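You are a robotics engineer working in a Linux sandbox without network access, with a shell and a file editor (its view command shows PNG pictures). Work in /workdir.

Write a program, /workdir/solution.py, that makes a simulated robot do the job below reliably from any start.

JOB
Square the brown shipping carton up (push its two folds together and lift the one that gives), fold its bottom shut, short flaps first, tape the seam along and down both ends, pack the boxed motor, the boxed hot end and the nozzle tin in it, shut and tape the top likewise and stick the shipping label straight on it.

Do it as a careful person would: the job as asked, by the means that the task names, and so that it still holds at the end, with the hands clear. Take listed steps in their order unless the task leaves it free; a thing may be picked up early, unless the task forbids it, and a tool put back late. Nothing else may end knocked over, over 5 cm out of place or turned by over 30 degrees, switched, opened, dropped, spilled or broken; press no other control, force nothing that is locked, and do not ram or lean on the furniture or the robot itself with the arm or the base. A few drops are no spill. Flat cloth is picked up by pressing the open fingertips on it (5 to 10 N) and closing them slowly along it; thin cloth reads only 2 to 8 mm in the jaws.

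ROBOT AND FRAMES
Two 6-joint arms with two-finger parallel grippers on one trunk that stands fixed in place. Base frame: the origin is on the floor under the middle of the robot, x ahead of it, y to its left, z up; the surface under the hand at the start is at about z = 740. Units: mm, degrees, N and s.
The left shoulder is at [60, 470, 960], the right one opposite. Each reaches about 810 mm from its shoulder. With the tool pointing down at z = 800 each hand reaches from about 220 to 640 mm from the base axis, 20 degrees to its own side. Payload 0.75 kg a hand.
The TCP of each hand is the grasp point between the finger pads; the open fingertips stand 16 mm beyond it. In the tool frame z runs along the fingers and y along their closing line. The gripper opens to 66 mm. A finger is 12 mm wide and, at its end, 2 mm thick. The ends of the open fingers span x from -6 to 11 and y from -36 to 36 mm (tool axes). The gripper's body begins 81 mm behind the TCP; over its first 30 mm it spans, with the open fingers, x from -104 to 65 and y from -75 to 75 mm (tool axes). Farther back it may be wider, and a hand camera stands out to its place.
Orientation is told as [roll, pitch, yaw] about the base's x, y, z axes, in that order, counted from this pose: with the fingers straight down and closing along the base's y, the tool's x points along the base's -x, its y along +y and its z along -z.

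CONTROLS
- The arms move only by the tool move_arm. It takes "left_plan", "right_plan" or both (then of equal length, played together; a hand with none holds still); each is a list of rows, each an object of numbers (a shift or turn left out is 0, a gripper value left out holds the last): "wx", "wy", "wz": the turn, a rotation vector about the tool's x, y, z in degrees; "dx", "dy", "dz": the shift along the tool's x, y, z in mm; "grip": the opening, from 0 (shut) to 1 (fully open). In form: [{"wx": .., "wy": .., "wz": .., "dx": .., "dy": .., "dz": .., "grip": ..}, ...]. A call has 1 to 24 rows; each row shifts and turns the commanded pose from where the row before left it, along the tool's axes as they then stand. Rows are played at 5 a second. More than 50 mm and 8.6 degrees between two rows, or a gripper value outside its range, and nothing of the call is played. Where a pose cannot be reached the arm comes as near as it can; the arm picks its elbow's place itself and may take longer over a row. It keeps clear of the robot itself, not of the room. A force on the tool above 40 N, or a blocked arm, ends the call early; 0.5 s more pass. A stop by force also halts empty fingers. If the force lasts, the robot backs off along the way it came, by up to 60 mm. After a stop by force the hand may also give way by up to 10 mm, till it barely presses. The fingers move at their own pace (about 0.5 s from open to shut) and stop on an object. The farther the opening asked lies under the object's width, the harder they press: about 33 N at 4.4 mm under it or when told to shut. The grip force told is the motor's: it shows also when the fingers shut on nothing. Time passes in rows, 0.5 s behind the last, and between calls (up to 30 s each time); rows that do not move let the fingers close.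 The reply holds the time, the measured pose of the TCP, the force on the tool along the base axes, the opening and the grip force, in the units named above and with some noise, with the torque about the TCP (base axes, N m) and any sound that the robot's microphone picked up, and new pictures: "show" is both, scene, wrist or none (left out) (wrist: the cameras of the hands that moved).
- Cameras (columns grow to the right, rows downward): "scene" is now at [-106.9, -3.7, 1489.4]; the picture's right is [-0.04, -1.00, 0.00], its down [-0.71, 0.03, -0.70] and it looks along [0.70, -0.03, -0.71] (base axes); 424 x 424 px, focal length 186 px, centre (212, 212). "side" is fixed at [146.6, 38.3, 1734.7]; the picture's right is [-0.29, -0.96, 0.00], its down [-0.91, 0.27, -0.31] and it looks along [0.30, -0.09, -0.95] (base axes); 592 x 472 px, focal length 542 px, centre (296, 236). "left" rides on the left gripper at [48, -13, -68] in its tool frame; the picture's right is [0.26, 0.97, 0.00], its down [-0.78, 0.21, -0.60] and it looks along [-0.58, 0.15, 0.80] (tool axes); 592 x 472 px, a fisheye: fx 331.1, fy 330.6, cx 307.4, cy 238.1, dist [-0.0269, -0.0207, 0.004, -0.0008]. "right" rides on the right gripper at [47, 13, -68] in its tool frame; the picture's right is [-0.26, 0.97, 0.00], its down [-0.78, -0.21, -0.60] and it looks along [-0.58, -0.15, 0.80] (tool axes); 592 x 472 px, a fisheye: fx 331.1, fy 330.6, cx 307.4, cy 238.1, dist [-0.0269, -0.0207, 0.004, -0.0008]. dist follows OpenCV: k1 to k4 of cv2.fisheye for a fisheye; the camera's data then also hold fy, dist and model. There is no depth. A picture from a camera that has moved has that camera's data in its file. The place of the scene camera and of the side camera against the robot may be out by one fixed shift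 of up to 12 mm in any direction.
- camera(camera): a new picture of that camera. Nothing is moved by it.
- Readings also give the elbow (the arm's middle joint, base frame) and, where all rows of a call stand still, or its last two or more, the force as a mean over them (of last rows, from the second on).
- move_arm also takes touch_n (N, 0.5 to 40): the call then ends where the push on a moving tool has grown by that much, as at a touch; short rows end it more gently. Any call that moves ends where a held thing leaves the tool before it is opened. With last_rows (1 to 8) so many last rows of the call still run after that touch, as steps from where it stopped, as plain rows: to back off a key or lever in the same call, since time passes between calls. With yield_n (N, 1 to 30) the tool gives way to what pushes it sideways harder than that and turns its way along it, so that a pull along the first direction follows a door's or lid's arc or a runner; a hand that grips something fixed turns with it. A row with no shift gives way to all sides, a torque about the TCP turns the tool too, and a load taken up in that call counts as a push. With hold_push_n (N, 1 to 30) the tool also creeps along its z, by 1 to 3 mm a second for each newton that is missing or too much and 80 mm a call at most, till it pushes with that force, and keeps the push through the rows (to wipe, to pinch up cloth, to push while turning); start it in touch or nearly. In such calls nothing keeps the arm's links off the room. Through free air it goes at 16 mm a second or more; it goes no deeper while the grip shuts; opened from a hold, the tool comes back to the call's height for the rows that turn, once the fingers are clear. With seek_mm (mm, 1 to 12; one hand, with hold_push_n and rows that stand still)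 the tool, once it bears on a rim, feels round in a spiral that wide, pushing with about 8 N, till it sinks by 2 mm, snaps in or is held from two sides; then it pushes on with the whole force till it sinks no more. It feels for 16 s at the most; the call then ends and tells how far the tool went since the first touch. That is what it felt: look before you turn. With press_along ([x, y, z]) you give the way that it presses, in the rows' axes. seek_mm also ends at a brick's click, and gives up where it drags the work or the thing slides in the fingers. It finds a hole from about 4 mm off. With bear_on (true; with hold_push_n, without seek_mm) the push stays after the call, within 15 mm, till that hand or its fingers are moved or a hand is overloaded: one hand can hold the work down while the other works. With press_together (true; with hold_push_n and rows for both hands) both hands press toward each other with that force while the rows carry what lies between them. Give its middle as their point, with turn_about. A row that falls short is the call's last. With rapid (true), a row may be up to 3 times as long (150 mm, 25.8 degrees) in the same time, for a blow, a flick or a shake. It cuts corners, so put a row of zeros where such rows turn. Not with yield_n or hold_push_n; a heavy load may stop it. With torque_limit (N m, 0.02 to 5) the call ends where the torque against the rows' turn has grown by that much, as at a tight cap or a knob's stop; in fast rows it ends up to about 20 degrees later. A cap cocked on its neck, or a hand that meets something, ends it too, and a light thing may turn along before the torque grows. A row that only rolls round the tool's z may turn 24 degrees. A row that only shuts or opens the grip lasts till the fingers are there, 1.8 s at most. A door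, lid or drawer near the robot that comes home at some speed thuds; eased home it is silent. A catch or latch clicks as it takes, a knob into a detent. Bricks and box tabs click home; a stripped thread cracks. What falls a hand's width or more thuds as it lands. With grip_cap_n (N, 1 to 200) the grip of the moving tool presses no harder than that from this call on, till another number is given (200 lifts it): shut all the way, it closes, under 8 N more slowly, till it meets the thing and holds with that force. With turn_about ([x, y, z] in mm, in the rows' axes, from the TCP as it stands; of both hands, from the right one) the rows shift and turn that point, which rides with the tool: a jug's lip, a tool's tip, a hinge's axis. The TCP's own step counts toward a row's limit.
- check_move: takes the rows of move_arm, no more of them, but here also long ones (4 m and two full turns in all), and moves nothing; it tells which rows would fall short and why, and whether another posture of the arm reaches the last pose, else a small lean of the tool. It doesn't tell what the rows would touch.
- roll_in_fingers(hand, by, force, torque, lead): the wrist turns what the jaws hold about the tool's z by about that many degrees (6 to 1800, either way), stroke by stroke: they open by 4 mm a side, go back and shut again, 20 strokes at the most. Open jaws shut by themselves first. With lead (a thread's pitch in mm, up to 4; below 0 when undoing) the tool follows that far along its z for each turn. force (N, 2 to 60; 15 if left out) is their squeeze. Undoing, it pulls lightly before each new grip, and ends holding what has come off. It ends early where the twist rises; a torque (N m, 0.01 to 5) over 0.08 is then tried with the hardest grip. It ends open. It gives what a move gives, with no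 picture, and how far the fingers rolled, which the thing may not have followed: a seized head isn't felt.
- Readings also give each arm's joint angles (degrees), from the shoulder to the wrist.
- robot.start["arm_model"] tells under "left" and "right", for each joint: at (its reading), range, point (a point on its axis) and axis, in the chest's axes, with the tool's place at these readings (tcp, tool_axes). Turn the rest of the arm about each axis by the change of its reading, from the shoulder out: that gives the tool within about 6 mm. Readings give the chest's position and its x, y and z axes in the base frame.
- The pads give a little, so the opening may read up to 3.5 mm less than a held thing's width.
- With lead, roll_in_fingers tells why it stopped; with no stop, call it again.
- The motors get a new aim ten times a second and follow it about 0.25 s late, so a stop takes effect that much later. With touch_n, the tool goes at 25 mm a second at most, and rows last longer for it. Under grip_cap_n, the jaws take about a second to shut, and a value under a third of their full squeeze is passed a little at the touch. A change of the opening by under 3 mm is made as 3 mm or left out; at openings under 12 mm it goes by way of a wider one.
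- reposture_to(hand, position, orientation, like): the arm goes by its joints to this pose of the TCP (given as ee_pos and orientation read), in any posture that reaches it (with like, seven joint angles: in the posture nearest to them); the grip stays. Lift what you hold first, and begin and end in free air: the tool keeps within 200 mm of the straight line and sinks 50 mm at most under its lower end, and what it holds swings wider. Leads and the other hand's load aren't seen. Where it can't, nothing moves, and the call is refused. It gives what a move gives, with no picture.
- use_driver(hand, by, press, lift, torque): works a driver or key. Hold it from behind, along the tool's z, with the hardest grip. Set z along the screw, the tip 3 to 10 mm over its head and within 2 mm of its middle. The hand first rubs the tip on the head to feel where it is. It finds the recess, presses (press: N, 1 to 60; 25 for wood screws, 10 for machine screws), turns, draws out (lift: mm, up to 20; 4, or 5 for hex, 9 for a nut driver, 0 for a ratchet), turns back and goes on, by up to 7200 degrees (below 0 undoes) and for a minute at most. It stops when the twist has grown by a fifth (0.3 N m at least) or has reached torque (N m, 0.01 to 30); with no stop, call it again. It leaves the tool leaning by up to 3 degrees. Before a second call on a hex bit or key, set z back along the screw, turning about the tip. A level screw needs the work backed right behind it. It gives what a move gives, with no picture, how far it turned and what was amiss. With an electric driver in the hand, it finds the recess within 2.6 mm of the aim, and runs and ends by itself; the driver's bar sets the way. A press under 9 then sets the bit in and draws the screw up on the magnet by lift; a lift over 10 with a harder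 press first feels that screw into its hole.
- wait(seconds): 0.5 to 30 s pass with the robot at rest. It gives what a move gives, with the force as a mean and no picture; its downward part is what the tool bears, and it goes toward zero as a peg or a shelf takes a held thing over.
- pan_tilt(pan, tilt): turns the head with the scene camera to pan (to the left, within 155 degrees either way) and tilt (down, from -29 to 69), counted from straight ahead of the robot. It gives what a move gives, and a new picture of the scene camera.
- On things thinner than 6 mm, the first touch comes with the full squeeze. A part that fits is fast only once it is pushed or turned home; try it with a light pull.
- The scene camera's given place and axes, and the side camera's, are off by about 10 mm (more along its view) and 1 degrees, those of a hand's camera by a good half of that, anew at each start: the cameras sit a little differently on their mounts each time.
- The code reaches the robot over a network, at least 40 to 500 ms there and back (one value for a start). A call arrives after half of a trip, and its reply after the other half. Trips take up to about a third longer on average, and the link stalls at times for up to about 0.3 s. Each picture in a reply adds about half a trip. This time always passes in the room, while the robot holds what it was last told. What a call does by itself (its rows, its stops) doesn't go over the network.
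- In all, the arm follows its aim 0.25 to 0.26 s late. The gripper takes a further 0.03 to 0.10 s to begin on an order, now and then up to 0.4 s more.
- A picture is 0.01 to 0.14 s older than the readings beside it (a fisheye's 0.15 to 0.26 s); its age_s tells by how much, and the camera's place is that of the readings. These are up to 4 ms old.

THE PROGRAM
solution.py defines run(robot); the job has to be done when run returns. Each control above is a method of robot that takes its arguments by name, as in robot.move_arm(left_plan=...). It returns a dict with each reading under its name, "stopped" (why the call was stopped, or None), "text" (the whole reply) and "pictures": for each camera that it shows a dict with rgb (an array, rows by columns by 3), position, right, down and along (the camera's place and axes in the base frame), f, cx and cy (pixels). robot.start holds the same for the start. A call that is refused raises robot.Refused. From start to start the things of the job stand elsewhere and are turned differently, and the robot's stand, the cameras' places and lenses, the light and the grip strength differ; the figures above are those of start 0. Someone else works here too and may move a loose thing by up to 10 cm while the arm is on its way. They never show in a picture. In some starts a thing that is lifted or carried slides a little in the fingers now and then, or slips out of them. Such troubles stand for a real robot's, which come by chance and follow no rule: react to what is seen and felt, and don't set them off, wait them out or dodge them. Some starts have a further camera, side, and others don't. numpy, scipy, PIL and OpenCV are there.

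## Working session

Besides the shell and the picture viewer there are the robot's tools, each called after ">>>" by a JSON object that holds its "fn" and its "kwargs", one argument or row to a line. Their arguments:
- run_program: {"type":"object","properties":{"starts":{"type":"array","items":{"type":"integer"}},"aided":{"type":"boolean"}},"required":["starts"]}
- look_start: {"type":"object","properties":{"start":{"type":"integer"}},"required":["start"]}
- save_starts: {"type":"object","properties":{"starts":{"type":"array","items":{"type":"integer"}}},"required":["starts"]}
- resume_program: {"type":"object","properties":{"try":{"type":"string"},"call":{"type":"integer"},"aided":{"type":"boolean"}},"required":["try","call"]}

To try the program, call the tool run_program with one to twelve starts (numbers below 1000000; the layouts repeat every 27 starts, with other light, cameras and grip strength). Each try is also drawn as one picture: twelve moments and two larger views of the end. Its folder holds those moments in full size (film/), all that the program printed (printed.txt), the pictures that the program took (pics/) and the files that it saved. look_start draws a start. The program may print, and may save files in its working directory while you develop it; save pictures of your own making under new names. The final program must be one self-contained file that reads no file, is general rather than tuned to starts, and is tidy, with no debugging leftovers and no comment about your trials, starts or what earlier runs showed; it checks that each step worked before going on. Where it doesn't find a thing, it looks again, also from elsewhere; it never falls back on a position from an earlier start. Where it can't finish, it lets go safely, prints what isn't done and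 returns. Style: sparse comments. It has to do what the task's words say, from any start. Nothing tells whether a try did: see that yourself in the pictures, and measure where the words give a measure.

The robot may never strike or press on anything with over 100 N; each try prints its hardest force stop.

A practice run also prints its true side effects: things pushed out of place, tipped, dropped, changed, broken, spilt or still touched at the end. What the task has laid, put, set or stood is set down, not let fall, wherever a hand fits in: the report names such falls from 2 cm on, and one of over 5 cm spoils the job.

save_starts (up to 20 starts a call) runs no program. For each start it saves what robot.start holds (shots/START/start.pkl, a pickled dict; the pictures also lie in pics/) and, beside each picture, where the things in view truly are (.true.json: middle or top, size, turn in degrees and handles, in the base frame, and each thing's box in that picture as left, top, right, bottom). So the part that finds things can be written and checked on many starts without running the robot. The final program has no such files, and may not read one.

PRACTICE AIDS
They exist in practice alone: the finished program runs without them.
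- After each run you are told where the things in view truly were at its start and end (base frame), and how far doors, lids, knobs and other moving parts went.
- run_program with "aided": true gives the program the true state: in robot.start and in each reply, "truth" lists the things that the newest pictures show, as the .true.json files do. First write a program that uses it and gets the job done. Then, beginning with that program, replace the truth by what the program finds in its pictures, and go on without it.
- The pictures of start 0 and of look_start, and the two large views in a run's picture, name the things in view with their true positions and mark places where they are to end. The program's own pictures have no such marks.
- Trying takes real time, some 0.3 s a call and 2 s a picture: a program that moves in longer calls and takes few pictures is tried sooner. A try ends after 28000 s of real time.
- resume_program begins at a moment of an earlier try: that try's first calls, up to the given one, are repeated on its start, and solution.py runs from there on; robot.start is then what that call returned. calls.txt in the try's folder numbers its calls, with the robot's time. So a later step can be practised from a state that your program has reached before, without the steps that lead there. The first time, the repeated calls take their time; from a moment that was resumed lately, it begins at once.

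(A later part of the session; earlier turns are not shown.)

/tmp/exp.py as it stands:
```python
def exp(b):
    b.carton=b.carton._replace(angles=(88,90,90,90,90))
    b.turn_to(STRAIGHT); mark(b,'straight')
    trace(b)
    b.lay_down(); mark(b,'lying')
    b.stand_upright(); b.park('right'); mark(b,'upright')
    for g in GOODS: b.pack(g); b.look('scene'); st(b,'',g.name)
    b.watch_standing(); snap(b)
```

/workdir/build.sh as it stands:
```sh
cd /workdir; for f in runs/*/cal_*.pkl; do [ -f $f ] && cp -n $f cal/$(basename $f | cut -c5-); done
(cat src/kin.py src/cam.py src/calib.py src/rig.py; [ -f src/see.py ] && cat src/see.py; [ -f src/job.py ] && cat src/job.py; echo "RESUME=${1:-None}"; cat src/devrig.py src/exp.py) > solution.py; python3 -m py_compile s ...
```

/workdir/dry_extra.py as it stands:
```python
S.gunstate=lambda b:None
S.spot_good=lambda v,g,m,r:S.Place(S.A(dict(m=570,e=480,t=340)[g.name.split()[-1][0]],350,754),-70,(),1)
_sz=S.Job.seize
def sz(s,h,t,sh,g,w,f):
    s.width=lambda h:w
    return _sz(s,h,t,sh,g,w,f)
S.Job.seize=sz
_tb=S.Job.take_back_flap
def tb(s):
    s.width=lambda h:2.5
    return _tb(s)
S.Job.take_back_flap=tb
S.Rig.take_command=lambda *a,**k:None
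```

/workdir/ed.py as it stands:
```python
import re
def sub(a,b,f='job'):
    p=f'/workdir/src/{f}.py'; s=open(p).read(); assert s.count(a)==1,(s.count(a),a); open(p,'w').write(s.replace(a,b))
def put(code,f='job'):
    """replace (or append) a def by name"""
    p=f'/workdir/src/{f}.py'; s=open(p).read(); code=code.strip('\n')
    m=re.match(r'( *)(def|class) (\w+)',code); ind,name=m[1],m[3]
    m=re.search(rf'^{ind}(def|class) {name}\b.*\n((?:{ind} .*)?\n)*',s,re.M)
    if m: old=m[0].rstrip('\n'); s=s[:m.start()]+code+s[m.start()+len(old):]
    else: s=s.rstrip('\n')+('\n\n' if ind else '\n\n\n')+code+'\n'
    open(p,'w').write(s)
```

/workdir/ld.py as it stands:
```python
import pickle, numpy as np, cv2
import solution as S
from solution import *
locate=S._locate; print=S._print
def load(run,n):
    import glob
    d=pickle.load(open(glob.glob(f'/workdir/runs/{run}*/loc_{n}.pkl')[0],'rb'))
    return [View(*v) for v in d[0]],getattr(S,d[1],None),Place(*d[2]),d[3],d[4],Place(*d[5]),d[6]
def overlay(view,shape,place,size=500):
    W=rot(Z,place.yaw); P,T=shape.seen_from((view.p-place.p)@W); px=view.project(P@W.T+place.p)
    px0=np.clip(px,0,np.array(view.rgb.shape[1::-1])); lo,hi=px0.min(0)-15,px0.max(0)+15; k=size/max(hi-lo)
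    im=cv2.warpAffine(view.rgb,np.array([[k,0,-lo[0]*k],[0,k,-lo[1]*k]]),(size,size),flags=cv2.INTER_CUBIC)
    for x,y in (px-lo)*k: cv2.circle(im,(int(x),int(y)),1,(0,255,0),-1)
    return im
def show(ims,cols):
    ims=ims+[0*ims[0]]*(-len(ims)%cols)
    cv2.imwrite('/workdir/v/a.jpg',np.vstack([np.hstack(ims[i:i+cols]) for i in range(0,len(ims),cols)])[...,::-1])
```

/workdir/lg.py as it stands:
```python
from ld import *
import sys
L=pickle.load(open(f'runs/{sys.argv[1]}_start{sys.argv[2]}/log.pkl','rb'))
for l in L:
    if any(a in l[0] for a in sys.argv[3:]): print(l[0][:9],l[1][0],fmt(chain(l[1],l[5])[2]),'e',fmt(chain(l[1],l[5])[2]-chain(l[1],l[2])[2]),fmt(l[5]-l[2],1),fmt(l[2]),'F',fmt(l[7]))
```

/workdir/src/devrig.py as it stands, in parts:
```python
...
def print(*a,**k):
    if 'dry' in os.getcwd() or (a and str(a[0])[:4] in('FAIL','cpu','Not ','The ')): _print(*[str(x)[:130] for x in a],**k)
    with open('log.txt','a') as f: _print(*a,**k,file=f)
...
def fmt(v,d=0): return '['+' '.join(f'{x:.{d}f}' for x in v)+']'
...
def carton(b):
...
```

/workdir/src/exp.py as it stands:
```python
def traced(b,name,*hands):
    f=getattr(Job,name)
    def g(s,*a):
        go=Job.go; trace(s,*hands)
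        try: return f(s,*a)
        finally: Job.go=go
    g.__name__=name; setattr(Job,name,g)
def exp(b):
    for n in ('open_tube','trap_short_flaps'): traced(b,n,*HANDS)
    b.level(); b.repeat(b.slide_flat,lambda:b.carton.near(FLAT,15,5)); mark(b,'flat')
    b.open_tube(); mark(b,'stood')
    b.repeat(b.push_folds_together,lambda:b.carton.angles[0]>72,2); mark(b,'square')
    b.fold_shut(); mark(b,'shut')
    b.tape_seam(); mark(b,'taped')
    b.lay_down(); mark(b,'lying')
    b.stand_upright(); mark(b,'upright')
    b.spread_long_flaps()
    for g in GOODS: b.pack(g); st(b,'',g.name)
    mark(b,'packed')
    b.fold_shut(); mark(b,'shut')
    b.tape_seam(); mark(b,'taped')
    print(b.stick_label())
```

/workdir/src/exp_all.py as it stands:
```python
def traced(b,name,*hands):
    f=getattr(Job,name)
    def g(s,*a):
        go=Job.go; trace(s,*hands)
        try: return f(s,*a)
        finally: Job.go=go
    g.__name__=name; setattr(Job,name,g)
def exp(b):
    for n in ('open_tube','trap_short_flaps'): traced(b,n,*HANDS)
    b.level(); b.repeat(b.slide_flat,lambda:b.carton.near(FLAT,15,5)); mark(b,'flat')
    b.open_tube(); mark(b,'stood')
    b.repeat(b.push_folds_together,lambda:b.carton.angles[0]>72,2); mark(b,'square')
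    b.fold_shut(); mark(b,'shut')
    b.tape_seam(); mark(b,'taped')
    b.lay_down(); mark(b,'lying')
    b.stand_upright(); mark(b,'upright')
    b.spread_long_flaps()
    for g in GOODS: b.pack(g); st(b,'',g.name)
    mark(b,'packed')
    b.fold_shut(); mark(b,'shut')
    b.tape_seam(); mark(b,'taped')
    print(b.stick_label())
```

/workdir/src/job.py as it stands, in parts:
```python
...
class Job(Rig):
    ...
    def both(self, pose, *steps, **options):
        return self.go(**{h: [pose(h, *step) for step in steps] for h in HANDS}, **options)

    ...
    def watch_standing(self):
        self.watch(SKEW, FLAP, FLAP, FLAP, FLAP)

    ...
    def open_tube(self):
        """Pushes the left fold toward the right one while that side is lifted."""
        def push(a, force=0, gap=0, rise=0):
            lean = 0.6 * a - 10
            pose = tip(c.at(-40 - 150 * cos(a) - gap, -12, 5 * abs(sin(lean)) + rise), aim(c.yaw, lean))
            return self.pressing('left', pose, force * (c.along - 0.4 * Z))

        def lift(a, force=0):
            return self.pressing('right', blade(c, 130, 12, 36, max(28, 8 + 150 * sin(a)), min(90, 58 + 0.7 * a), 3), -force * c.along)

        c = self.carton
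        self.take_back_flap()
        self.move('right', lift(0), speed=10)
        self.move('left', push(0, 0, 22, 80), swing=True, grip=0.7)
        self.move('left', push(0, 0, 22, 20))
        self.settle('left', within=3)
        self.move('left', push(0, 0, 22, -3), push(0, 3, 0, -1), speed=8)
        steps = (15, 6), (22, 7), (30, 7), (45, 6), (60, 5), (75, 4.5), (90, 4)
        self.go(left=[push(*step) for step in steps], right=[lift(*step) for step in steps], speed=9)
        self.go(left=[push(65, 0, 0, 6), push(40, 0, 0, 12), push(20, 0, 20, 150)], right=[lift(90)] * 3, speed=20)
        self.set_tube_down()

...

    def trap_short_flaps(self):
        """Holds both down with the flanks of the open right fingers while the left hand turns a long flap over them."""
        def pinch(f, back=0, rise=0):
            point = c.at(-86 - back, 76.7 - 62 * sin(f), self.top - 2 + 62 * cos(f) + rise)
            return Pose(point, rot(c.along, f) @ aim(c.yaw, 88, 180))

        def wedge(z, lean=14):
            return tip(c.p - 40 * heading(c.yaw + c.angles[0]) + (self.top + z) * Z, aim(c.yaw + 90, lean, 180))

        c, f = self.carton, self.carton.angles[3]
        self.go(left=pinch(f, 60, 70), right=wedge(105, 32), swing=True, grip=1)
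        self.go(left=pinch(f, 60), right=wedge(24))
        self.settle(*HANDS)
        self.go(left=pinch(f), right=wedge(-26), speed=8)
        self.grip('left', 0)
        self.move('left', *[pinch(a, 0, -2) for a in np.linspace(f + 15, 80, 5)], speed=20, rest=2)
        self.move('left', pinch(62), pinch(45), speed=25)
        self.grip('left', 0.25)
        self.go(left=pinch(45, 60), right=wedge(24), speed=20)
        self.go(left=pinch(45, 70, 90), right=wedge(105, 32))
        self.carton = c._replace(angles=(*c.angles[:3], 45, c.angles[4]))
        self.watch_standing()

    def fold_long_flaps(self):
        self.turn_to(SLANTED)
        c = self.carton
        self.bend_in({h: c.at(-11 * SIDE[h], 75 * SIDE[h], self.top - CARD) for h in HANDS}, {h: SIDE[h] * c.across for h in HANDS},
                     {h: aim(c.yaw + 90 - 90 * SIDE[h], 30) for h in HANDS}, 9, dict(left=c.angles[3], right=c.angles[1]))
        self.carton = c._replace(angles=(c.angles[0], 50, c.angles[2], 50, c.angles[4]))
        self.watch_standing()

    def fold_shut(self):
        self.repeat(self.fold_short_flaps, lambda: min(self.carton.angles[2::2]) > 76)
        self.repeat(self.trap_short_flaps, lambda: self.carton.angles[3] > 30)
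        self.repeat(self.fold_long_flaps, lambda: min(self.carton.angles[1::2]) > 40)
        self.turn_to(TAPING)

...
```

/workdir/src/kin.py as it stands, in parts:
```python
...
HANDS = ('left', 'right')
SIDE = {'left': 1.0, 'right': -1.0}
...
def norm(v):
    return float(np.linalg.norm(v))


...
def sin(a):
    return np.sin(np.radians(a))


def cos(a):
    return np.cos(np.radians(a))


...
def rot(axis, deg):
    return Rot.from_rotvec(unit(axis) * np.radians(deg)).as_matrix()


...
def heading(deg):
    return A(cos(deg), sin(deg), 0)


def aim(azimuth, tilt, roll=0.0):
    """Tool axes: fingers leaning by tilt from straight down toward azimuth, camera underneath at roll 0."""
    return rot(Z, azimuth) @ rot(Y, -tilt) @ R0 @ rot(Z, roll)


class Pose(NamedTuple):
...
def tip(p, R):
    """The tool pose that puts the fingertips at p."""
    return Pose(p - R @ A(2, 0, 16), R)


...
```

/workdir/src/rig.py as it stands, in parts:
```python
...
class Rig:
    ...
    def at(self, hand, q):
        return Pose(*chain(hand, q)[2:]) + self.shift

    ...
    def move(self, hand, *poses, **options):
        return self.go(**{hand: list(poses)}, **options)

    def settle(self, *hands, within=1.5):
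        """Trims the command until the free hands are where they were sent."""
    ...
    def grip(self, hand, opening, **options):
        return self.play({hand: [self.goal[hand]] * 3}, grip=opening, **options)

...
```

>>> {"fn": "run_program", "kwargs": {
  "starts": [1,2],
  "aided": true
}}

```text
start 1: the program ran to its end; ended at 183 s after 101 calls; force stops 0; side effects: none; picture: runs/095_start1/film.png
truly, at the start (base frame, mm): boxed motor middle [514.0, 315.0, 775.0], turned -84.0 degrees; brown shipping carton inside top [369.0, 76.0, 818.0], turned -96.0 degrees; boxed hot end middle [422.0, 313.0, 769.0], turned -93.0 degrees; nozzle tin middle [332.0, 306.0, 766.0], turned -89.0 degrees; shipping label middle [439.0, -452.0, 829.0], turned -79.0 degrees; brown shipping carton back bottom flap middle [309.0, -68.0, 751.0], turned to 0.0 degrees (shut 90.0, open 0.0); brown shipping carton back wall middle [398.0, -78.0, 751.0], turned to 178.0 degrees (shut 90.0, open 0.0); brown shipping carton front bottom flap middle [325.0, 81.0, 742.0], turned to 0.0 degrees (shut 90.0, open 0.0); brown shipping carton back top flap middle [486.0, -87.0, 751.0], turned to 0.0 degrees (shut 90.0, open 0.0); brown shipping carton left bottom flap middle [332.0, 115.0, 748.0], turned to 0.0 degrees (shut 90.0, open 0.0); brown shipping carton left wall middle [417.0, 106.0, 748.0], turned to 2.0 degrees (shut 90.0, open 0.0); brown shipping carton front top flap middle [502.0, 62.0, 742.0], turned to 0.0 degrees (shut 90.0, open 0.0); brown shipping carton left top flap middle [501.0, 98.0, 748.0], turned to 0.0 degrees (shut 90.0, open 0.0); red tape gun middle [471.0, -294.0, 783.0], turned 13.0 degrees; order board middle [424.0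, 313.0, 747.0], turned -89.0 degrees; packing tool board middle [490.0, -373.0, 747.0], turned -79.0 degrees
truly, at the end (base frame, mm): brown shipping carton middle [341.0, -48.0, 866.0], turned -108.0 degrees; boxed motor middle [514.0, 315.0, 775.0], turned -84.0 degrees; brown shipping carton inside top [413.0, -72.0, 911.0], turned -108.0 degrees; boxed hot end middle [422.0, 313.0, 769.0], turned -93.0 degrees; nozzle tin middle [332.0, 306.0, 766.0], turned -89.0 degrees; shipping label middle [439.0, -452.0, 829.0], turned -79.0 degrees; brown shipping carton front bottom flap middle [340.0, -48.0, 955.0], turned to -1.0 degrees (shut 90.0, open 0.0); brown shipping carton right bottom flap middle [390.0, -146.0, 914.0], turned to 88.3 degrees (shut 90.0, open 0.0); brown shipping carton back bottom flap middle [463.0, -96.0, 948.0], turned to 35.4 degrees (shut 90.0, open 0.0); brown shipping carton right wall middle [377.0, -181.0, 866.0], turned to 87.5 degrees (shut 90.0, open 0.0); brown shipping carton left bottom flap middle [434.0, -5.0, 918.0], turned to 82.9 degrees (shut 90.0, open 0.0); brown shipping carton back wall middle [484.0, -103.0, 866.0], turned to 92.5 degrees (shut 90.0, open 0.0); brown shipping carton left wall middle [448.0, 31.0, 866.0], turned to 87.5 degrees (shut 90.0, open 0.0); brown shipping carton right top flap middle [377.0, -182.0, 782.0], turned to -1.3 degrees (shut 90.0, open 0.0); brown shipping carton front top flap middle [341.0, -48.0, 778.0], turned to 1.2 degrees (shut 90.0, open 0.0); brown shipping carton back top flap middle [483.0, -102.0, 778.0], turned to 1.3 degrees (shut 90.0, open 0.0)
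truly, parts that move: brown shipping carton back bottom flap turns from 90 (shut) to 0 (open) degrees: 0 at the start, -23.8 to 68.3 on the way, 35.4 at the end; brown shipping carton back wall turns from 90 (shut) to 0 (open) degrees: 178 at the start, 45 to 178 on the way, 92.5 at the end; brown shipping carton front bottom flap turns from 90 (shut) to 0 (open) degrees: 0 at the start, -4.8 to 5.8 on the way, -1 at the end; brown shipping carton back top flap turns from 90 (shut) to 0 (open) degrees: 0 at the start, 0 to 1.6 on the way, 1.3 at the end; brown shipping carton left bottom flap turns from 90 (shut) to 0 (open) degrees: 0 at the start, -0.5 to 154.9 on the way, 82.9 at the end; brown shipping carton left wall turns from 90 (shut) to 0 (open) degrees: 2 at the start, 2 to 135 on the way, 87.5 at the end; brown shipping carton front top flap turns from 90 (shut) to 0 (open) degrees: 0 at the start, -5.1 to 1.9 on the way, 1.2 at the end; brown shipping carton left top flap turns from 90 (shut) to 0 (open) degrees: 0 at the start, -1.1 to 0 on the way, -1.1 at the end
FAIL Trouble('the left hand cannot reach [ 549.   37. 1014.]') ['exp:1317', 'fold_shut:969', 'repeat:750', 'fold_long_flaps:959', 'turn_to:898', 'repeat:750', 'turn_carton:890', 'both:726', 'as
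cpu 28

start 2: the program ran to its end; ended at 375 s after 160 calls; force stops 0; side effects: none; picture: runs/095_start2/film.png
truly, at the start (base frame, mm): brown shipping carton middle [457.0, 70.0, 742.0], turned -94.0 degrees; boxed motor middle [539.0, 323.0, 775.0], turned -107.0 degrees; brown shipping carton inside top [412.0, 74.0, 818.0], turned -94.0 degrees; boxed hot end middle [454.0, 357.0, 769.0], turned -116.0 degrees; nozzle tin middle [369.0, 387.0, 766.0], turned -112.0 degrees; shipping label middle [385.0, -443.0, 829.0], turned -91.0 degrees; brown shipping carton back bottom flap middle [356.0, -73.0, 751.0], turned to 0.0 degrees (shut 90.0, open 0.0); brown shipping carton back wall middle [445.0, -79.0, 751.0], turned to 178.0 degrees (shut 90.0, open 0.0); brown shipping carton front bottom flap middle [368.0, 77.0, 742.0], turned to 0.0 degrees (shut 90.0, open 0.0); brown shipping carton left bottom flap middle [375.0, 112.0, 748.0], turned to 0.0 degrees (shut 90.0, open 0.0); brown shipping carton back top flap middle [534.0, -86.0, 751.0], turned to 0.0 degrees (shut 90.0, open 0.0); brown shipping carton left wall middle [459.0, 105.0, 748.0], turned to 2.0 degrees (shut 90.0, open 0.0); red tape gun middle [450.0, -295.0, 783.0], turned 1.0 degrees; brown shipping carton front top flap middle [545.0, 63.0, 742.0], turned to 0.0 degrees (shut 90.0, open 0.0); brown shipping carton left top flap middle [544.0, 99.0, 748.0], turned to 0.0 degrees (shut 90.0, open 0.0); order board middle [456.0, 356.0, 747.0], turned -112.0 degrees
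truly, at the end (base frame, mm): brown shipping carton middle [371.0, -57.0, 866.0], turned -33.0 degrees; boxed motor middle [539.0, 323.0, 775.0], turned -107.0 degrees; brown shipping carton inside top [413.0, 7.0, 911.0], turned -33.0 degrees; boxed hot end middle [454.0, 357.0, 769.0], turned -116.0 degrees; nozzle tin middle [369.0, 387.0, 766.0], turned -112.0 degrees; shipping label middle [385.0, -443.0, 829.0], turned -91.0 degrees; brown shipping carton front bottom flap middle [370.0, -58.0, 955.0], turned to -1.5 degrees (shut 90.0, open 0.0); brown shipping carton left bottom flap middle [353.0, 45.0, 917.0], turned to 84.9 degrees (shut 90.0, open 0.0); brown shipping carton back bottom flap middle [448.0, 49.0, 948.0], turned to 37.0 degrees (shut 90.0, open 0.0); brown shipping carton right bottom flap middle [478.0, -34.0, 914.0], turned to 88.6 degrees (shut 90.0, open 0.0); brown shipping carton left wall middle [322.0, 67.0, 866.0], turned to 87.4 degrees (shut 90.0, open 0.0); brown shipping carton back wall middle [460.0, 68.0, 866.0], turned to 92.6 degrees (shut 90.0, open 0.0); brown shipping carton right wall middle [509.0, -56.0, 866.0], turned to 87.4 degrees (shut 90.0, open 0.0); brown shipping carton front top flap middle [370.0, -57.0, 778.0], turned to -0.9 degrees (shut 90.0, open 0.0); brown shipping carton left top flap middle [322.0, 68.0, 782.0], turned to -1.2 degrees (shut 90.0, open 0.0); brown shipping carton back top flap middle [460.0, 67.0, 778.0], turned to 1.3 degrees (shut 90.0, open 0.0)
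truly, parts that move: brown shipping carton back bottom flap turns from 90 (shut) to 0 (open) degrees: 0 at the start, -25 to 66.1 on the way, 37 at the end; brown shipping carton back wall turns from 90 (shut) to 0 (open) degrees: 178 at the start, 45 to 178 on the way, 92.6 at the end; brown shipping carton front bottom flap turns from 90 (shut) to 0 (open) degrees: 0 at the start, -8.4 to 5.9 on the way, -1.5 at the end; brown shipping carton left bottom flap turns from 90 (shut) to 0 (open) degrees: 0 at the start, -0.4 to 155.8 on the way, 84.9 at the end; brown shipping carton back top flap turns from 90 (shut) to 0 (open) degrees: 0 at the start, -0.1 to 5.4 on the way, 1.3 at the end; brown shipping carton left wall turns from 90 (shut) to 0 (open) degrees: 2 at the start, 2 to 135 on the way, 87.4 at the end; brown shipping carton front top flap turns from 90 (shut) to 0 (open) degrees: 0 at the start, -5.3 to 2.8 on the way, -0.9 at the end; brown shipping carton left top flap turns from 90 (shut) to 0 (open) degrees: 0 at the start, -1.3 to 0 on the way, -1.2 at the end
FAIL Trouble('an arm was stopped in row 3 (right hand): the held thing left the tool; the commanded pose is now the measured one') ['exp:1317', 'fold_shut:969', 'repeat:750', 'fold_long_flaps:961', 'bend_in:914', 'both:726', 'go:381', 'play:1284', 'play:363']
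cpu 62
```

```bash
cd /workdir; sed -n '/ w[23]\.[0-9]$/,$p' runs/095_start1/log.txt | cut -c1-150 | sed 's/ q\[[^]]*\]//'; echo; sed -n '/MARK square/,$p' runs/095_start2/log.txt | grep -v '^#.* at' | cut -c1-150
```

```text
#34 r at[419 -104 782] e[-2 -2 3][1 0 -1] F[-8 -9 1] w3.3
 T 34 bb=-23 a=2 c[528 24 746] l-86/0 hz0.00
#35 l at[501 72 855] e[3 -1 -3][-0 0 -0] F[1 -1 -4] w65.9
 T 35 bb=-24 a=2 c[529 28 747] l-85/-0 hz-0.01
#36 r at[411 -109 785] e[-2 2 4][2 -0 -1] F[2 6 -0] w3.6
 T 36 bb=-24 a=2 c[522 16 747] l-88/-0 hz-0.00
#37 l at[509 229 829] e[-1 5 -7][1 1 -0] F[12 -7 -5] w45.9
 T 37 bb=-24 a=2 c[522 16 747] l-88/-0 hz-0.00
#38 l at[510 230 775] e[-1 6 -1][1 0 0] F[2 -0 3] w45.9
 T 38 bb=-24 a=2 c[522 16 747] l-88/-0 hz-0.00
#41 l at[515 209 755] e[12 21 0][1 0 3] F[-9 12 7] w45.9
 T 41 bb=-24 a=2 c[522 15 747] l-88/-0 hz-0.00
#43 l at[521 83 756] e[30 33 0][0 -0 4] F[-6 10 5] w46.0
#43 r at[400 -106 901] e[1 -6 -3][0 0 -1] F[-0 1 -5] w2.4
 T 43  a=85 c[524 -50 825] l-89/-1 hz0.02
#44 l at[510 217 900] e[-1 1 -7][0 1 -0] F[2 -1 -5] w45.9
#44 r at[408 -117 900] e[-1 -5 -2][-1 0 -1] F[1 2 -4] w2.4
 T 44 bb=-3 a=54 c[536 -31 834] l-91/1 hz0.03
#45 l at[312 402 1058] e[-1 0 -2][0 0 0] F[6 -1 1] w45.9
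 T 45 bb=-3 a=54 c[536 -32 835] l-91/1 hz0.03
#47 r at[426 -102 1016] e[1 -2 2][0 -0 -0] F[-10 -8 -5] w2.4
 T 47 bb=-9 a=47 c[377 -0 881] l-92/-1 hz-0.99
#48 r at[430 -100 996] e[5 -0 13][2 -1 -0] F[6 6 17] w2.4
 T 48 ft=2 a=40 c[381 7 868] l-92/-1 hz-1.00
#50 r at[425 -100 1033] e[-0 -0 -1][0 0 -0] F[9 8 3] w33.4
 T 50 bb=-7 a=39 c[382 8 866] l-92/-0 hz-1.00
#51 r at[375 -172 1063] e[-0 -2 -1][1 0 -0] F[7 5 1] w33.4
 T 51 bb=-7 a=39 c[382 8 866] l-92/0 hz-1.00
#52 l at[291 157 1095] e[-3 0 -2][-0 0 -0] F[-3 4 -3] w65.9
#52 r at[291 -170 1093] e[-1 -3 -3][-0 0 -0] F[5 6 4] w66.0
 T 52 bb=-7 a=39 c[382 8 866] l-92/-0 hz-1.00
  resync 53 right
#56 SEE upside_ [383 9 740] -92 [38 0 0 0 0] m0.33 T  bb=-7 a=39 c[381 8 866] l-92/-0 hz-1.00
MARK stood 56
#67 SEE upside_ [394 13 740] -91 [84 0 0 0 0] m0.27 T  bb=-4 ft=2 a=85 c[388 13 866] l-91/0 hz-1.00
MARK square 67
  resync 81 right
#84 SEE upside_ [388 10 740] -92 [87 -2 94 -5 92] m0.33 T  bb=-4 lb=93 rb=94 a=87 c[385 10 866] l-93/0 hz-1.00
#86 l at[476 154 1050] e[-1 1 2][-0 0 -0] F[-7 2 2] w65.9
#86 r at[337 15 1036] e[-1 -0 -1][-1 0 0] F[-4 -15 -5] w66.0
 T 86 bb=-4 lb=93 rb=94 a=87 c[385 10 866] l-93/0 hz-1.00
#87 l at[475 154 978] e[-2 1 -0][-0 0 0] F[0 -1 3] w65.9
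#87 r at[343 12 958] e[1 -2 -0][-0 -0 -0] F[-6 -13 -2] w66.0
 T 87 bb=-4 lb=89 rb=91 a=87 c[385 10 867] l-93/-0 hz-1.00
#90 l at[475 93 980] e[1 1 1][-1 0 0] F[-7 4 3] w65.9
#90 r at[344 16 911] e[1 1 3][0 -0 0] F[4 10 15] w65.6
 T 90 bb=-4 fb=-2 lb=102 rb=101 a=88 c[381 11 868] l-93/-0 hz-1.00
#93 l at[409 95 938] e[1 -1 12][-2 5 0] F[-1 2 18] w3.5
 T 93 bb=68 fb=-5 lb=101 rb=100 a=88 c[383 11 866] l-93/-0 hz-1.00
#94 l at[424 94 960] e[-1 -0 -1][-0 0 -0] F[0 0 1] w2.4
 T 94 bb=44 fb=-5 lb=101 rb=100 a=88 c[383 11 866] l-93/-0 hz-1.00
#96 l at[427 155 957] e[-0 1 -4][-0 0 -0] F[7 -2 -6] w16.4
#96 r at[342 16 949] e[-1 2 -9][-1 0 0] F[2 7 -5] w63.8
 T 96 bb=36 fb=-2 lb=89 rb=94 a=87 c[377 7 892] l-93/7 hz-0.99
#97 l at[429 164 1049] e[1 -1 -2][-0 1 -0] F[2 0 -6] w16.4
#97 r at[339 17 1028] e[1 3 -9][-1 0 0] F[2 3 -5] w64.0
 T 97 bb=36 fb=-2 lb=88 rb=94 a=87 c[391 6 985] l-95/7 hz-0.94
  TEXT 98 heard: thud
#98 l at[291 171 1097] e[1 0 -0][-0 -0 -0] F[1 -1 -3] w66.0
#98 r at[294 -152 1094] e[0 0 -3][-0 1 -0] F[6 7 3] w66.0
 T 98 bb=35 lb=83 rb=88 a=88 c[413 -75 866] l-109/0 hz-1.00
#101 SEE upside_ [417 -73 740] -108 [87 -2 89 36 83] m0.37 T  bb=35 lb=83 rb=88 a=88 c[413 -75 866] l-109/0 hz-1.00
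FAIL Trouble('the left hand cannot reach [ 549.   37. 1014.]') ['exp:1317', 'fold_shut:969', 'repeat:750', 'fold_long_flaps:959', 'turn_to:898', 'repe
MARK end 101
cpu 28

MARK square 68
  resync 81 left
#84 SEE upside_ [389 16 740] -94 [87 -3 97 -5 96] m0.33 T  bb=-4 lb=95 rb=96 a=87 c[376 14 866] l-94/0 hz-1.00
 T 86 bb=-4 lb=95 rb=96 a=87 c[376 14 866] l-94/0 hz-1.00
 T 87 bb=-4 lb=95 rb=96 a=87 c[376 14 866] l-94/0 hz-1.00
 T 91 bb=-4 fb=-2 lb=101 rb=100 a=88 c[371 17 868] l-94/-0 hz-1.00
 T 94 bb=66 bt=2 fb=-4 lb=100 rb=101 a=88 c[373 16 866] l-95/-0 hz-1.00
 T 95 bb=45 fb=-4 lb=100 rb=101 a=88 c[373 16 866] l-95/-0 hz-1.00
 T 97 bb=35 lb=83 rb=88 a=88 c[367 19 866] l-94/-0 hz-1.00
 T 98 bb=35 lb=83 rb=88 a=88 c[367 19 866] l-94/-0 hz-1.00
 T 99 bb=35 lb=83 rb=88 a=88 c[367 19 866] l-94/-0 hz-1.00
#102 SEE upside_ [380 21 740] -94 [88 -3 88 36 84] m0.34 T  bb=35 lb=83 rb=88 a=88 c[367 19 866] l-94/-0 hz-1.00
  resync 109 right
#112 SEE upside_ [402 -39 740] -44 [88 -2 90 35 83] m0.39 T  bb=35 lb=83 rb=88 a=87 c[390 -40 866] l-44/-0 hz-1.00
  resync 120 left
  resync 121 right
#124 SEE upside_ [436 5 740] -39 [88 -1 88 36 86] m0.37 T  bb=37 lb=85 rb=88 a=88 c[424 3 866] l-39/-0 hz-1.00
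  resync 131 right
#134 SEE upside_ [402 -42 740] -42 [88 -2 89 36 85] m0.41 T  bb=36 lb=85 rb=88 a=87 c[390 -43 866] l-43/-0 hz-1.00
  resync 142 left
#145 SEE upside_ [432 4 740] -37 [89 -1 88 36 83] m0.36 T  bb=37 lb=85 rb=88 a=88 c[421 3 866] l-37/-0 hz-1.00
#154 SEE upside_ [401 -41 740] -42 [88 -3 90 38 85] m0.39 T  bb=37 lb=85 rb=88 a=87 c[389 -42 866] l-42/-0 hz-1.00
STOP 160 stopped in row 3 (right hand): the held thing left the tool; the commanded pose is now the meas
FAIL Trouble('an arm was stopped in row 3 (right hand): the held thing left the tool; the commanded pose is now the measured one') ['exp:1317', 'fold_
MARK end 160
cpu 62
```

```bash
cd /workdir; grep SEE runs/095_start2/log.txt | cut -c1-130 | head -5; ./py lg.py 095 2 bend_in | tail -14 | cut -c1-140; cat > /tmp/t.py <<'E'
from ld import *
import glob
for s in (1,2,5,6,8,9):
    f=sorted(glob.glob(f'runs/094_start{s}/mark_*.pkl'))[0]; d=pickle.load(open(f,'rb'))
    print(s,'shift',fmt(d['shift'],1),*[fmt(d['zero'][h],1) for h in HANDS],*[fmt(d['mount'][h],1) for h in HANDS],fmt(d['scene_error'],1))
E
./py /tmp/t.py
```

```text
#7 SEE lying [462 -4 743] -94 [2] m0.36 T   a=2 c[451 -5 746] l-95/-0 hz0.00
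#18 SEE lying [519 13 740] -90 [2] m0.34 T   a=2 c[508 11 746] l-91/0 hz0.00
#56 SEE upside_ [383 7 740] -92 [39 0 0 0 0] m0.34 T  bb=-7 a=39 c[372 6 866] l-92/-0 hz-1.00
#68 SEE upside_ [394 15 740] -90 [85 0 0 0 0] m0.32 T  bb=-4 ft=2 a=85 c[380 13 866] l-91/-0 hz-1.00
#84 SEE upside_ [389 16 740] -94 [87 -3 97 -5 96] m0.33 T  bb=-4 lb=95 rb=96 a=87 c[376 14 866] l-94/0 hz-1.00
bend_in l [420 5 1064] e [1 1 -3] [-0.3 0.0 0.5 0.4 -0.1 -0.3] [46 25 61 22 62 5] F [-9 9 -3]
bend_in r [359 -116 1069] e [1 -0 -0] [-0.1 -0.1 0.2 0.0 -0.3 -0.2] [36 8 87 36 71 -116] F [-4 -2 0]
bend_in l [420 6 1018] e [1 2 -4] [-0.3 -0.0 0.7 0.4 -0.3 -0.4] [46 25 70 25 54 1] F [-4 4 0]
bend_in r [356 -117 1021] e [-2 -2 -3] [-0.1 -0.4 1.1 0.3 -0.6 -0.4] [36 9 94 38 65 -121] F [0 -0 4]
bend_in l [384 -24 933] e [-7 -6 10] [0.8 -0.9 -0.1 0.7 0.1 -0.1] [50 31 79 27 41 -1] F [-2 -0 14]
bend_in r [407 -62 936] e [2 2 9] [-0.1 -0.5 -0.7 0.6 0.2 -0.9] [38 28 84 40 58 -125] F [2 -3 13]
bend_in l [403 -14 1036] e [0 1 -7] [-0.1 0.4 0.4 0.1 -0.0 -0.1] [49 26 65 22 57 6] F [1 -0 -5]
bend_in r [392 -79 1054] e [1 1 -3] [-0.0 0.6 -0.3 -0.0 0.2 0.2] [37 17 76 36 72 -114] F [1 2 -5]
bend_in l [418 3 1065] e [1 0 -2] [-0.1 0.2 -0.0 0.1 0.0 0.0] [46 25 62 22 61 6] F [-8 8 -4]
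bend_in r [357 -116 1068] e [-0 -0 -0] [0.1 -0.1 0.1 -0.2 -0.1 0.0] [36 8 87 37 72 -117] F [-6 -4 -1]
bend_in l [417 5 1017] e [-1 2 -4] [-0.1 -0.1 0.8 0.2 -0.2 -0.1] [46 25 70 24 53 2] F [1 -1 4]
bend_in r [356 -116 1022] e [-1 -0 -2] [0.1 -0.1 0.4 0.0 -0.1 -0.1] [36 9 94 39 65 -122] F [0 0 3]
bend_in l [385 -23 932] e [-5 -6 9] [0.8 -0.7 -0.3 0.1 -0.1 0.5] [50 30 80 27 41 -1] F [-4 3 12]
bend_in r [406 -61 945] e [2 2 18] [-0.2 -1.9 0.2 1.3 -0.6 -1.9] [38 28 83 40 59 -125] F [-1 -3 18]
1 shift [-0.0 -0.0 -0.3] [-1.0 -0.1 -0.0 2.0 0.1 -1.1] [0.6 -0.2 0.2 -1.0 -1.6 4.2] [-4.6 3.0 11.9 0.3 0.3 -0.5] [-4.9 -3.8 0.7 0.0 -0.8 0.3] [-5.9 -4.7 -1.2 -0.2 0.3 -0.5]
2 shift [-0.0 -0.0 -2.7] [-0.4 0.1 -0.7 0.0 -1.5 3.0] [0.9 -0.1 -0.4 -2.1 -3.5 -0.9] [2.5 -1.0 -3.3 -0.5 0.0 0.7] [2.6 0.1 -2.5 -0.5 0.8 -0.1] [1.3 -0.1 4.4 -0.2 -0.1 0.2]
5 shift [-0.0 -0.0 -1.2] [-0.7 -0.3 0.0 1.4 2.5 0.8] [1.2 -0.1 0.1 -2.6 0.3 2.2] [1.0 -1.7 1.0 0.5 -0.1 0.1] [-18.2 -6.6 13.0 -0.3 -0.1 0.4] [-14.2 3.2 8.9 -0.3 -0.1 1.2]
6 shift [-0.0 -0.0 -0.3] [-0.1 0.4 -0.5 -1.1 1.9 -3.5] [-0.1 -0.0 0.1 1.8 -1.3 4.1] [3.4 -0.9 -6.1 -0.1 0.5 -0.3] [-5.4 -0.0 10.4 -0.7 -0.2 -0.3] [15.8 8.6 -22.9 0.4 0.4 0.7]
8 shift [-0.0 -0.0 -2.1] [0.5 -0.2 0.3 -2.0 1.2 0.9] [-1.2 -0.3 0.1 3.4 1.2 -3.4] [-4.8 5.4 2.8 0.6 -0.1 -0.5] [2.4 -3.6 -2.9 -0.4 0.9 0.3] [3.7 -1.7 -5.7 0.3 -0.2 0.3]
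9 shift [-0.0 -0.0 -0.6] [0.8 0.0 -0.2 -1.3 0.3 0.7] [-0.1 -0.1 0.1 0.0 1.0 3.2] [-11.7 3.6 3.2 0.5 0.5 -0.2] [-11.5 -2.1 4.5 0.4 0.0 0.1] [-3.0 1.7 4.5 0.4 0.1 0.6]
```

```bash
cd /workdir; cat > /tmp/e.py <<'E'
from ed import *
put('''
    def trap_short_flaps(self):
        """Holds both down with the flanks of the open right fingers, and turns the long flaps over them by their corners."""
        def pinch(hand, f, back=0, rise=0):
            k = SIDE[hand]
            point = c.at(-k * (88 + back), k * (76.7 - 60 * sin(f)), self.top - 2 + 60 * cos(f) + rise)
            return Pose(point, rot(c.along, k * f) @ aim(c.yaw + 90 - 90 * k, 78, 180))

        def wedge(z, lean=14):
            return tip(c.p - 40 * heading(c.yaw + c.angles[0]) + (self.top + z) * Z, aim(c.yaw + 90, lean, 180))

        def turn_in(hand, f):
            self.move(hand, pinch(hand, f, 60, 70), swing=True, grip=0.8)
            self.move(hand, pinch(hand, f, 60))
            self.settle(hand, within=2.5)
            self.move(hand, pinch(hand, f), speed=15)
            self.grip(hand, 0)
            self.move(hand, *[pinch(hand, a, 0, -2) for a in np.linspace(f + 15, 78, 5)], speed=20, rest=2)

        c = self.carton
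        self.move('right', wedge(105, 32), swing=True, grip=1)
        self.move('right', wedge(30))
        self.settle('right')
        self.move('right', wedge(-22), speed=8)
        turn_in('left', c.angles[3])
        self.grip('right', 0.4)
        self.move('right', wedge(30), wedge(125, 36), speed=20)
        turn_in('right', c.angles[1])
        self.both(pinch, (60,), (43,), speed=25)
        self.both(pinch, (43,), grip=0.25, rest=2)
        self.both(pinch, (43, 60), (43, 70, 90), speed=20)
        self.carton = c._replace(angles=(c.angles[0], 38, 90, 38, 90))
        self.watch_standing()
''')
sub("lambda: self.carton.angles[3] > 30","lambda: min(self.carton.angles[1::2]) > 27")
sub("(60, 5), (75, 4.5), (90, 4)","(60, 6), (75, 6), (90, 6), (100, 6)")
sub("lean = 0.6 * a - 10","lean = min(0.6 * a - 10, 46)")
E
./py /tmp/e.py; cat >> dry_extra.py <<'E'
KEY=np.array([[x,y,16] for x in(-6,11) for y in(-36,36)]+[[0,y,-75] for y in(-75,-40,0,40,75)]+[[58,0,-62],[47,0,-53]]+[[x,y,z] for x in(-107,-63) for y in(-20,20) for z in(-96,-134)]+[[0,0,-150],[0,0,-200]],float)
def gap(s,h,q):
    c=s.carton; B=s.model(*c.angles[:1 if s.model in(S.lying,S.on_side) else 5]).blocks; p,R=s.at(h,q); P=(p+KEY@R.T-c.p)@S.rot(S.Z,c.yaw)
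    u=(P-B[:,:1])@np.linalg.inv(B[:,1:]); d=np.linalg.norm((u-np.clip(u,0,1))@B[:,1:],axis=-1); return d.min(),d.min(0).argmin()
_go=S.Rig.go; _pl=S.Rig.play; SW=[0]
def go(s,**k):
    SW[0]=k.get('swing'); return _go(s,**k)
def play(s,paths,**k):
    if SW[0]:
        for h,qs in paths.items():
            d=[gap(s,h,q) for q in qs]; i=int(np.argmin([x[0] for x in d]))
            if d[i][0]<18: print('NEAR',[f'{f.name}:{f.lineno}' for f in traceback.extract_stack() if f.name not in('go','both','move','play','grip','park','g','find','watch','watch_standing')][-1],h,round(d[i][0]),KEY[d[i][1]],i,len(qs))
    SW[0]=0; return _pl(s,paths,**k)
S.Rig.go=go; S.Rig.play=play
E
sh build.sh; ./py dry.py turn_in | awk '!s[$0]++' | head -50
```

```text
NEAR fold_short_flaps:927 left 11 [11. 36. 16.] 0 1
NEAR fold_short_flaps:927 right 12 [ 11. -36.  16.] 0 1
turn_in:946 left [472 163 1047] [15 20 97 86 71 66]
turn_in:947 left [472 163 977] [15 27 101 89 71 54]
turn_in:949 left [472 103 977] [23 30 95 93 65 57]
turn_in:950 left [472 103 977] [23 30 95 93 65 57]
turn_in:951 left [413 103 927] [29 29 119 125 68 -53]
NEAR turn_in:946 right 0 [ -6. -36.  16.] 19 48
turn_in:946 right [318 -133 1047] [29 -2 127 97 60 56]
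turn_in:947 right [318 -133 977] [29 8 132 105 63 39]
turn_in:949 right [318 -73 977] [38 13 125 111 56 40]
turn_in:950 right [318 -73 977] [38 13 125 111 56 40]
turn_in:951 right [377 -73 927] [29 35 106 102 77 116]
NEAR fold_short_flaps:927 right 11 [ 11. -36.  16.] 0 1
turn_in:946 left [472 163 973] [15 27 101 90 71 54]
turn_in:947 left [472 163 903] [15 36 102 93 71 43]
turn_in:949 left [472 103 903] [23 39 96 98 66 46]
turn_in:950 left [472 103 903] [23 39 96 98 66 46]
turn_in:951 left [413 103 853] [29 42 116 128 74 -61]
NEAR turn_in:946 right 0 [ -6. -36.  16.] 12 46
turn_in:946 right [318 -133 973] [29 9 132 105 63 39]
turn_in:947 right [318 -133 903] [29 22 133 111 67 24]
turn_in:949 right [318 -73 903] [38 25 126 119 62 26]
turn_in:950 right [318 -73 903] [38 25 126 119 62 26]
turn_in:951 right [377 -73 853] [29 47 103 104 79 107]
WARN turn_carton:891 right 1 [262 -222 1003] [51 14 127 36 12 -48]
True
cpu 3
dry ok
```

```bash
cd /workdir && cat > /tmp/e.py <<'E'
from ed import *
sub("wedge(30), wedge(125, 36), speed=20","wedge(30), wedge(105, 32), wedge(105, 32) + 200 * c.along, speed=25")
E
./py /tmp/e.py; sed -i "s/for n in ('open_tube','trap_short_flaps'): traced(b,n,\*HANDS)/for n in ('trap_short_flaps',): traced(b,n)/" src/exp_all.py; cp src/exp_all.py src/exp.py; sh build.sh; ./py dry.py
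```

```text
NEAR fold_short_flaps:927 left 11 [11. 36. 16.] 0 1
NEAR fold_short_flaps:927 right 12 [ 11. -36.  16.] 0 1
NEAR fold_short_flaps:927 left 11 [11. 36. 16.] 0 1
NEAR fold_short_flaps:927 right 11 [ 11. -36.  16.] 0 1
WARN turn_carton:891 right 1 [262 -222 1003] [51 14 127 36 12 -48]
True
cpu 3
dry ok
```

>>> {"fn": "run_program", "kwargs": {
  "starts": [1,2],
  "aided": true
}}

```text
start 1: the program ran to its end; ended at 593 s after 290 calls; force stops 0; side effects: none; picture: runs/096_start1/film.png
truly, at the start (base frame, mm): boxed motor middle [514.0, 315.0, 775.0], turned -84.0 degrees; brown shipping carton inside top [369.0, 76.0, 818.0], turned -96.0 degrees; boxed hot end middle [422.0, 313.0, 769.0], turned -93.0 degrees; nozzle tin middle [332.0, 306.0, 766.0], turned -89.0 degrees; shipping label middle [439.0, -452.0, 829.0], turned -79.0 degrees; brown shipping carton back bottom flap middle [309.0, -68.0, 751.0], turned to 0.0 degrees (shut 90.0, open 0.0); brown shipping carton back wall middle [398.0, -78.0, 751.0], turned to 178.0 degrees (shut 90.0, open 0.0); brown shipping carton front bottom flap middle [325.0, 81.0, 742.0], turned to 0.0 degrees (shut 90.0, open 0.0); brown shipping carton back top flap middle [486.0, -87.0, 751.0], turned to 0.0 degrees (shut 90.0, open 0.0); brown shipping carton left bottom flap middle [332.0, 115.0, 748.0], turned to 0.0 degrees (shut 90.0, open 0.0); brown shipping carton left wall middle [417.0, 106.0, 748.0], turned to 2.0 degrees (shut 90.0, open 0.0); brown shipping carton front top flap middle [502.0, 62.0, 742.0], turned to 0.0 degrees (shut 90.0, open 0.0); brown shipping carton left top flap middle [501.0, 98.0, 748.0], turned to 0.0 degrees (shut 90.0, open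 0.0); red tape gun middle [471.0, -294.0, 783.0], turned 13.0 degrees; order board middle [424.0, 313.0, 747.0], turned -89.0 degrees; packing tool board middle [490.0, -373.0, 747.0], turned -79.0 degrees
truly, at the end (base frame, mm): brown shipping carton middle [462.0, 22.0, 792.0], turned -87.0 degrees; boxed motor middle [347.0, 14.0, 767.0], turned -87.0 degrees; brown shipping carton inside top [385.0, 18.0, 748.0], turned -87.0 degrees; boxed hot end middle [422.0, 313.0, 769.0], turned -93.0 degrees; nozzle tin middle [332.0, 306.0, 766.0], turned -89.0 degrees; shipping label middle [439.0, -452.0, 829.0], turned -79.0 degrees; order board middle [424.0, 313.0, 747.0], turned -89.0 degrees; brown shipping carton left wall middle [380.0, 126.0, 792.0], turned to 87.4 degrees (shut 90.0, open 0.0); brown shipping carton left top flap middle [380.0, 126.0, 877.0], turned to -0.3 degrees (shut 90.0, open 0.0); brown shipping carton left bottom flap middle [383.0, 88.0, 746.0], turned to 89.9 degrees (shut 90.0, open 0.0); brown shipping carton front top flap middle [481.0, 23.0, 876.0], turned to -28.9 degrees (shut 90.0, open 0.0); brown shipping carton front bottom flap middle [424.0, 20.0, 742.0], turned to 90.2 degrees (shut 90.0, open 0.0); brown shipping carton right top flap middle [391.0, -98.0, 877.0], turned to -0.6 degrees (shut 90.0, open 0.0); brown shipping carton back bottom flap middle [347.0, 9.0, 742.0], turned to 90.2 degrees (shut 90.0, open 0.0); brown shipping carton back wall middle [309.0, 7.0, 792.0], turned to 92.6 degrees (shut 90.0, open 0.0); brown shipping carton back top flap middle [291.0, 7.0, 877.0], turned to -27.8 degrees (shut 90.0, open 0.0)
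truly, parts that move: brown shipping carton back bottom flap turns from 90 (shut) to 0 (open) degrees: 0 at the start, -24.7 to 90.3 on the way, 90.2 at the end; brown shipping carton back wall turns from 90 (shut) to 0 (open) degrees: 178 at the start, 45 to 178 on the way, 92.6 at the end; brown shipping carton front bottom flap turns from 90 (shut) to 0 (open) degrees: 0 at the start, -2.1 to 90.3 on the way, 90.2 at the end; brown shipping carton back top flap turns from 90 (shut) to 0 (open) degrees: 0 at the start, -59.2 to 4.7 on the way, -27.8 at the end; brown shipping carton left bottom flap turns from 90 (shut) to 0 (open) degrees: 0 at the start, 0 to 155.4 on the way, 89.9 at the end; brown shipping carton left wall turns from 90 (shut) to 0 (open) degrees: 2 at the start, 2 to 135 on the way, 87.4 at the end; brown shipping carton front top flap turns from 90 (shut) to 0 (open) degrees: 0 at the start, -60.3 to 2.6 on the way, -28.9 at the end; brown shipping carton left top flap turns from 90 (shut) to 0 (open) degrees: 0 at the start, -0.3 to 0 on the way, -0.3 at the end
FAIL Trouble('a thing was no longer where it had been seen') ['exp:1332', 'pack:1128', 'seize:766', 'look_closely:759']
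cpu 97

start 2: the program ran to its end; ended at 260 s after 119 calls; force stops 0; side effects: none; picture: runs/096_start2/film.png
truly, at the start (base frame, mm): brown shipping carton middle [457.0, 70.0, 742.0], turned -94.0 degrees; boxed motor middle [539.0, 323.0, 775.0], turned -107.0 degrees; brown shipping carton inside top [412.0, 74.0, 818.0], turned -94.0 degrees; boxed hot end middle [454.0, 357.0, 769.0], turned -116.0 degrees; nozzle tin middle [369.0, 387.0, 766.0], turned -112.0 degrees; shipping label middle [385.0, -443.0, 829.0], turned -91.0 degrees; brown shipping carton back bottom flap middle [356.0, -73.0, 751.0], turned to 0.0 degrees (shut 90.0, open 0.0); brown shipping carton back wall middle [445.0, -79.0, 751.0], turned to 178.0 degrees (shut 90.0, open 0.0); brown shipping carton front bottom flap middle [368.0, 77.0, 742.0], turned to 0.0 degrees (shut 90.0, open 0.0); brown shipping carton left bottom flap middle [375.0, 112.0, 748.0], turned to 0.0 degrees (shut 90.0, open 0.0); brown shipping carton back top flap middle [534.0, -86.0, 751.0], turned to 0.0 degrees (shut 90.0, open 0.0); brown shipping carton left wall middle [459.0, 105.0, 748.0], turned to 2.0 degrees (shut 90.0, open 0.0); red tape gun middle [450.0, -295.0, 783.0], turned 1.0 degrees; brown shipping carton front top flap middle [545.0, 63.0, 742.0], turned to 0.0 degrees (shut 90.0, open 0.0); brown shipping carton left top flap middle [544.0, 99.0, 748.0], turned to 0.0 degrees (shut 90.0, open 0.0); order board middle [456.0, 356.0, 747.0], turned -112.0 degrees
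truly, at the end (base frame, mm): brown shipping carton middle [293.0, 34.0, 866.0], turned -97.0 degrees; boxed motor middle [539.0, 323.0, 775.0], turned -107.0 degrees; brown shipping carton inside top [369.0, 25.0, 911.0], turned -97.0 degrees; boxed hot end middle [454.0, 357.0, 769.0], turned -116.0 degrees; nozzle tin middle [369.0, 387.0, 766.0], turned -112.0 degrees; shipping label middle [385.0, -443.0, 829.0], turned -91.0 degrees; brown shipping carton front bottom flap middle [292.0, 34.0, 955.0], turned to -1.4 degrees (shut 90.0, open 0.0); brown shipping carton right bottom flap middle [362.0, -52.0, 906.0], turned to 100.9 degrees (shut 90.0, open 0.0); brown shipping carton left bottom flap middle [376.0, 96.0, 907.0], turned to 100.0 degrees (shut 90.0, open 0.0); brown shipping carton right wall middle [356.0, -89.0, 866.0], turned to 87.4 degrees (shut 90.0, open 0.0); brown shipping carton left wall middle [382.0, 133.0, 866.0], turned to 87.4 degrees (shut 90.0, open 0.0); brown shipping carton back bottom flap middle [448.0, 9.0, 955.0], turned to -5.1 degrees (shut 90.0, open 0.0); brown shipping carton back wall middle [445.0, 10.0, 866.0], turned to 92.6 degrees (shut 90.0, open 0.0); brown shipping carton right top flap middle [356.0, -89.0, 782.0], turned to 0.3 degrees (shut 90.0, open 0.0); brown shipping carton left top flap middle [382.0, 134.0, 782.0], turned to -1.3 degrees (shut 90.0, open 0.0); brown shipping carton front top flap middle [294.0, 34.0, 778.0], turned to 1.0 degrees (shut 90.0, open 0.0)
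truly, parts that move: brown shipping carton back bottom flap turns from 90 (shut) to 0 (open) degrees: 0 at the start, -25.6 to 2.6 on the way, -5.1 at the end; brown shipping carton back wall turns from 90 (shut) to 0 (open) degrees: 178 at the start, 45 to 178 on the way, 92.6 at the end; brown shipping carton front bottom flap turns from 90 (shut) to 0 (open) degrees: 0 at the start, -1.7 to 4.1 on the way, -1.4 at the end; brown shipping carton left bottom flap turns from 90 (shut) to 0 (open) degrees: 0 at the start, -3.6 to 155.4 on the way, 100 at the end; brown shipping carton back top flap turns from 90 (shut) to 0 (open) degrees: 0 at the start, -0.1 to 2.8 on the way, 0.1 at the end; brown shipping carton left wall turns from 90 (shut) to 0 (open) degrees: 2 at the start, 2 to 135 on the way, 87.4 at the end; brown shipping carton front top flap turns from 90 (shut) to 0 (open) degrees: 0 at the start, -0.8 to 1.8 on the way, 1 at the end; brown shipping carton left top flap turns from 90 (shut) to 0 (open) degrees: 0 at the start, -1.3 to 0 on the way, -1.3 at the end
FAIL Trouble('fold short flaps did not work') ['exp:1327', 'fold_shut:977', 'repeat:752']
cpu 37
```

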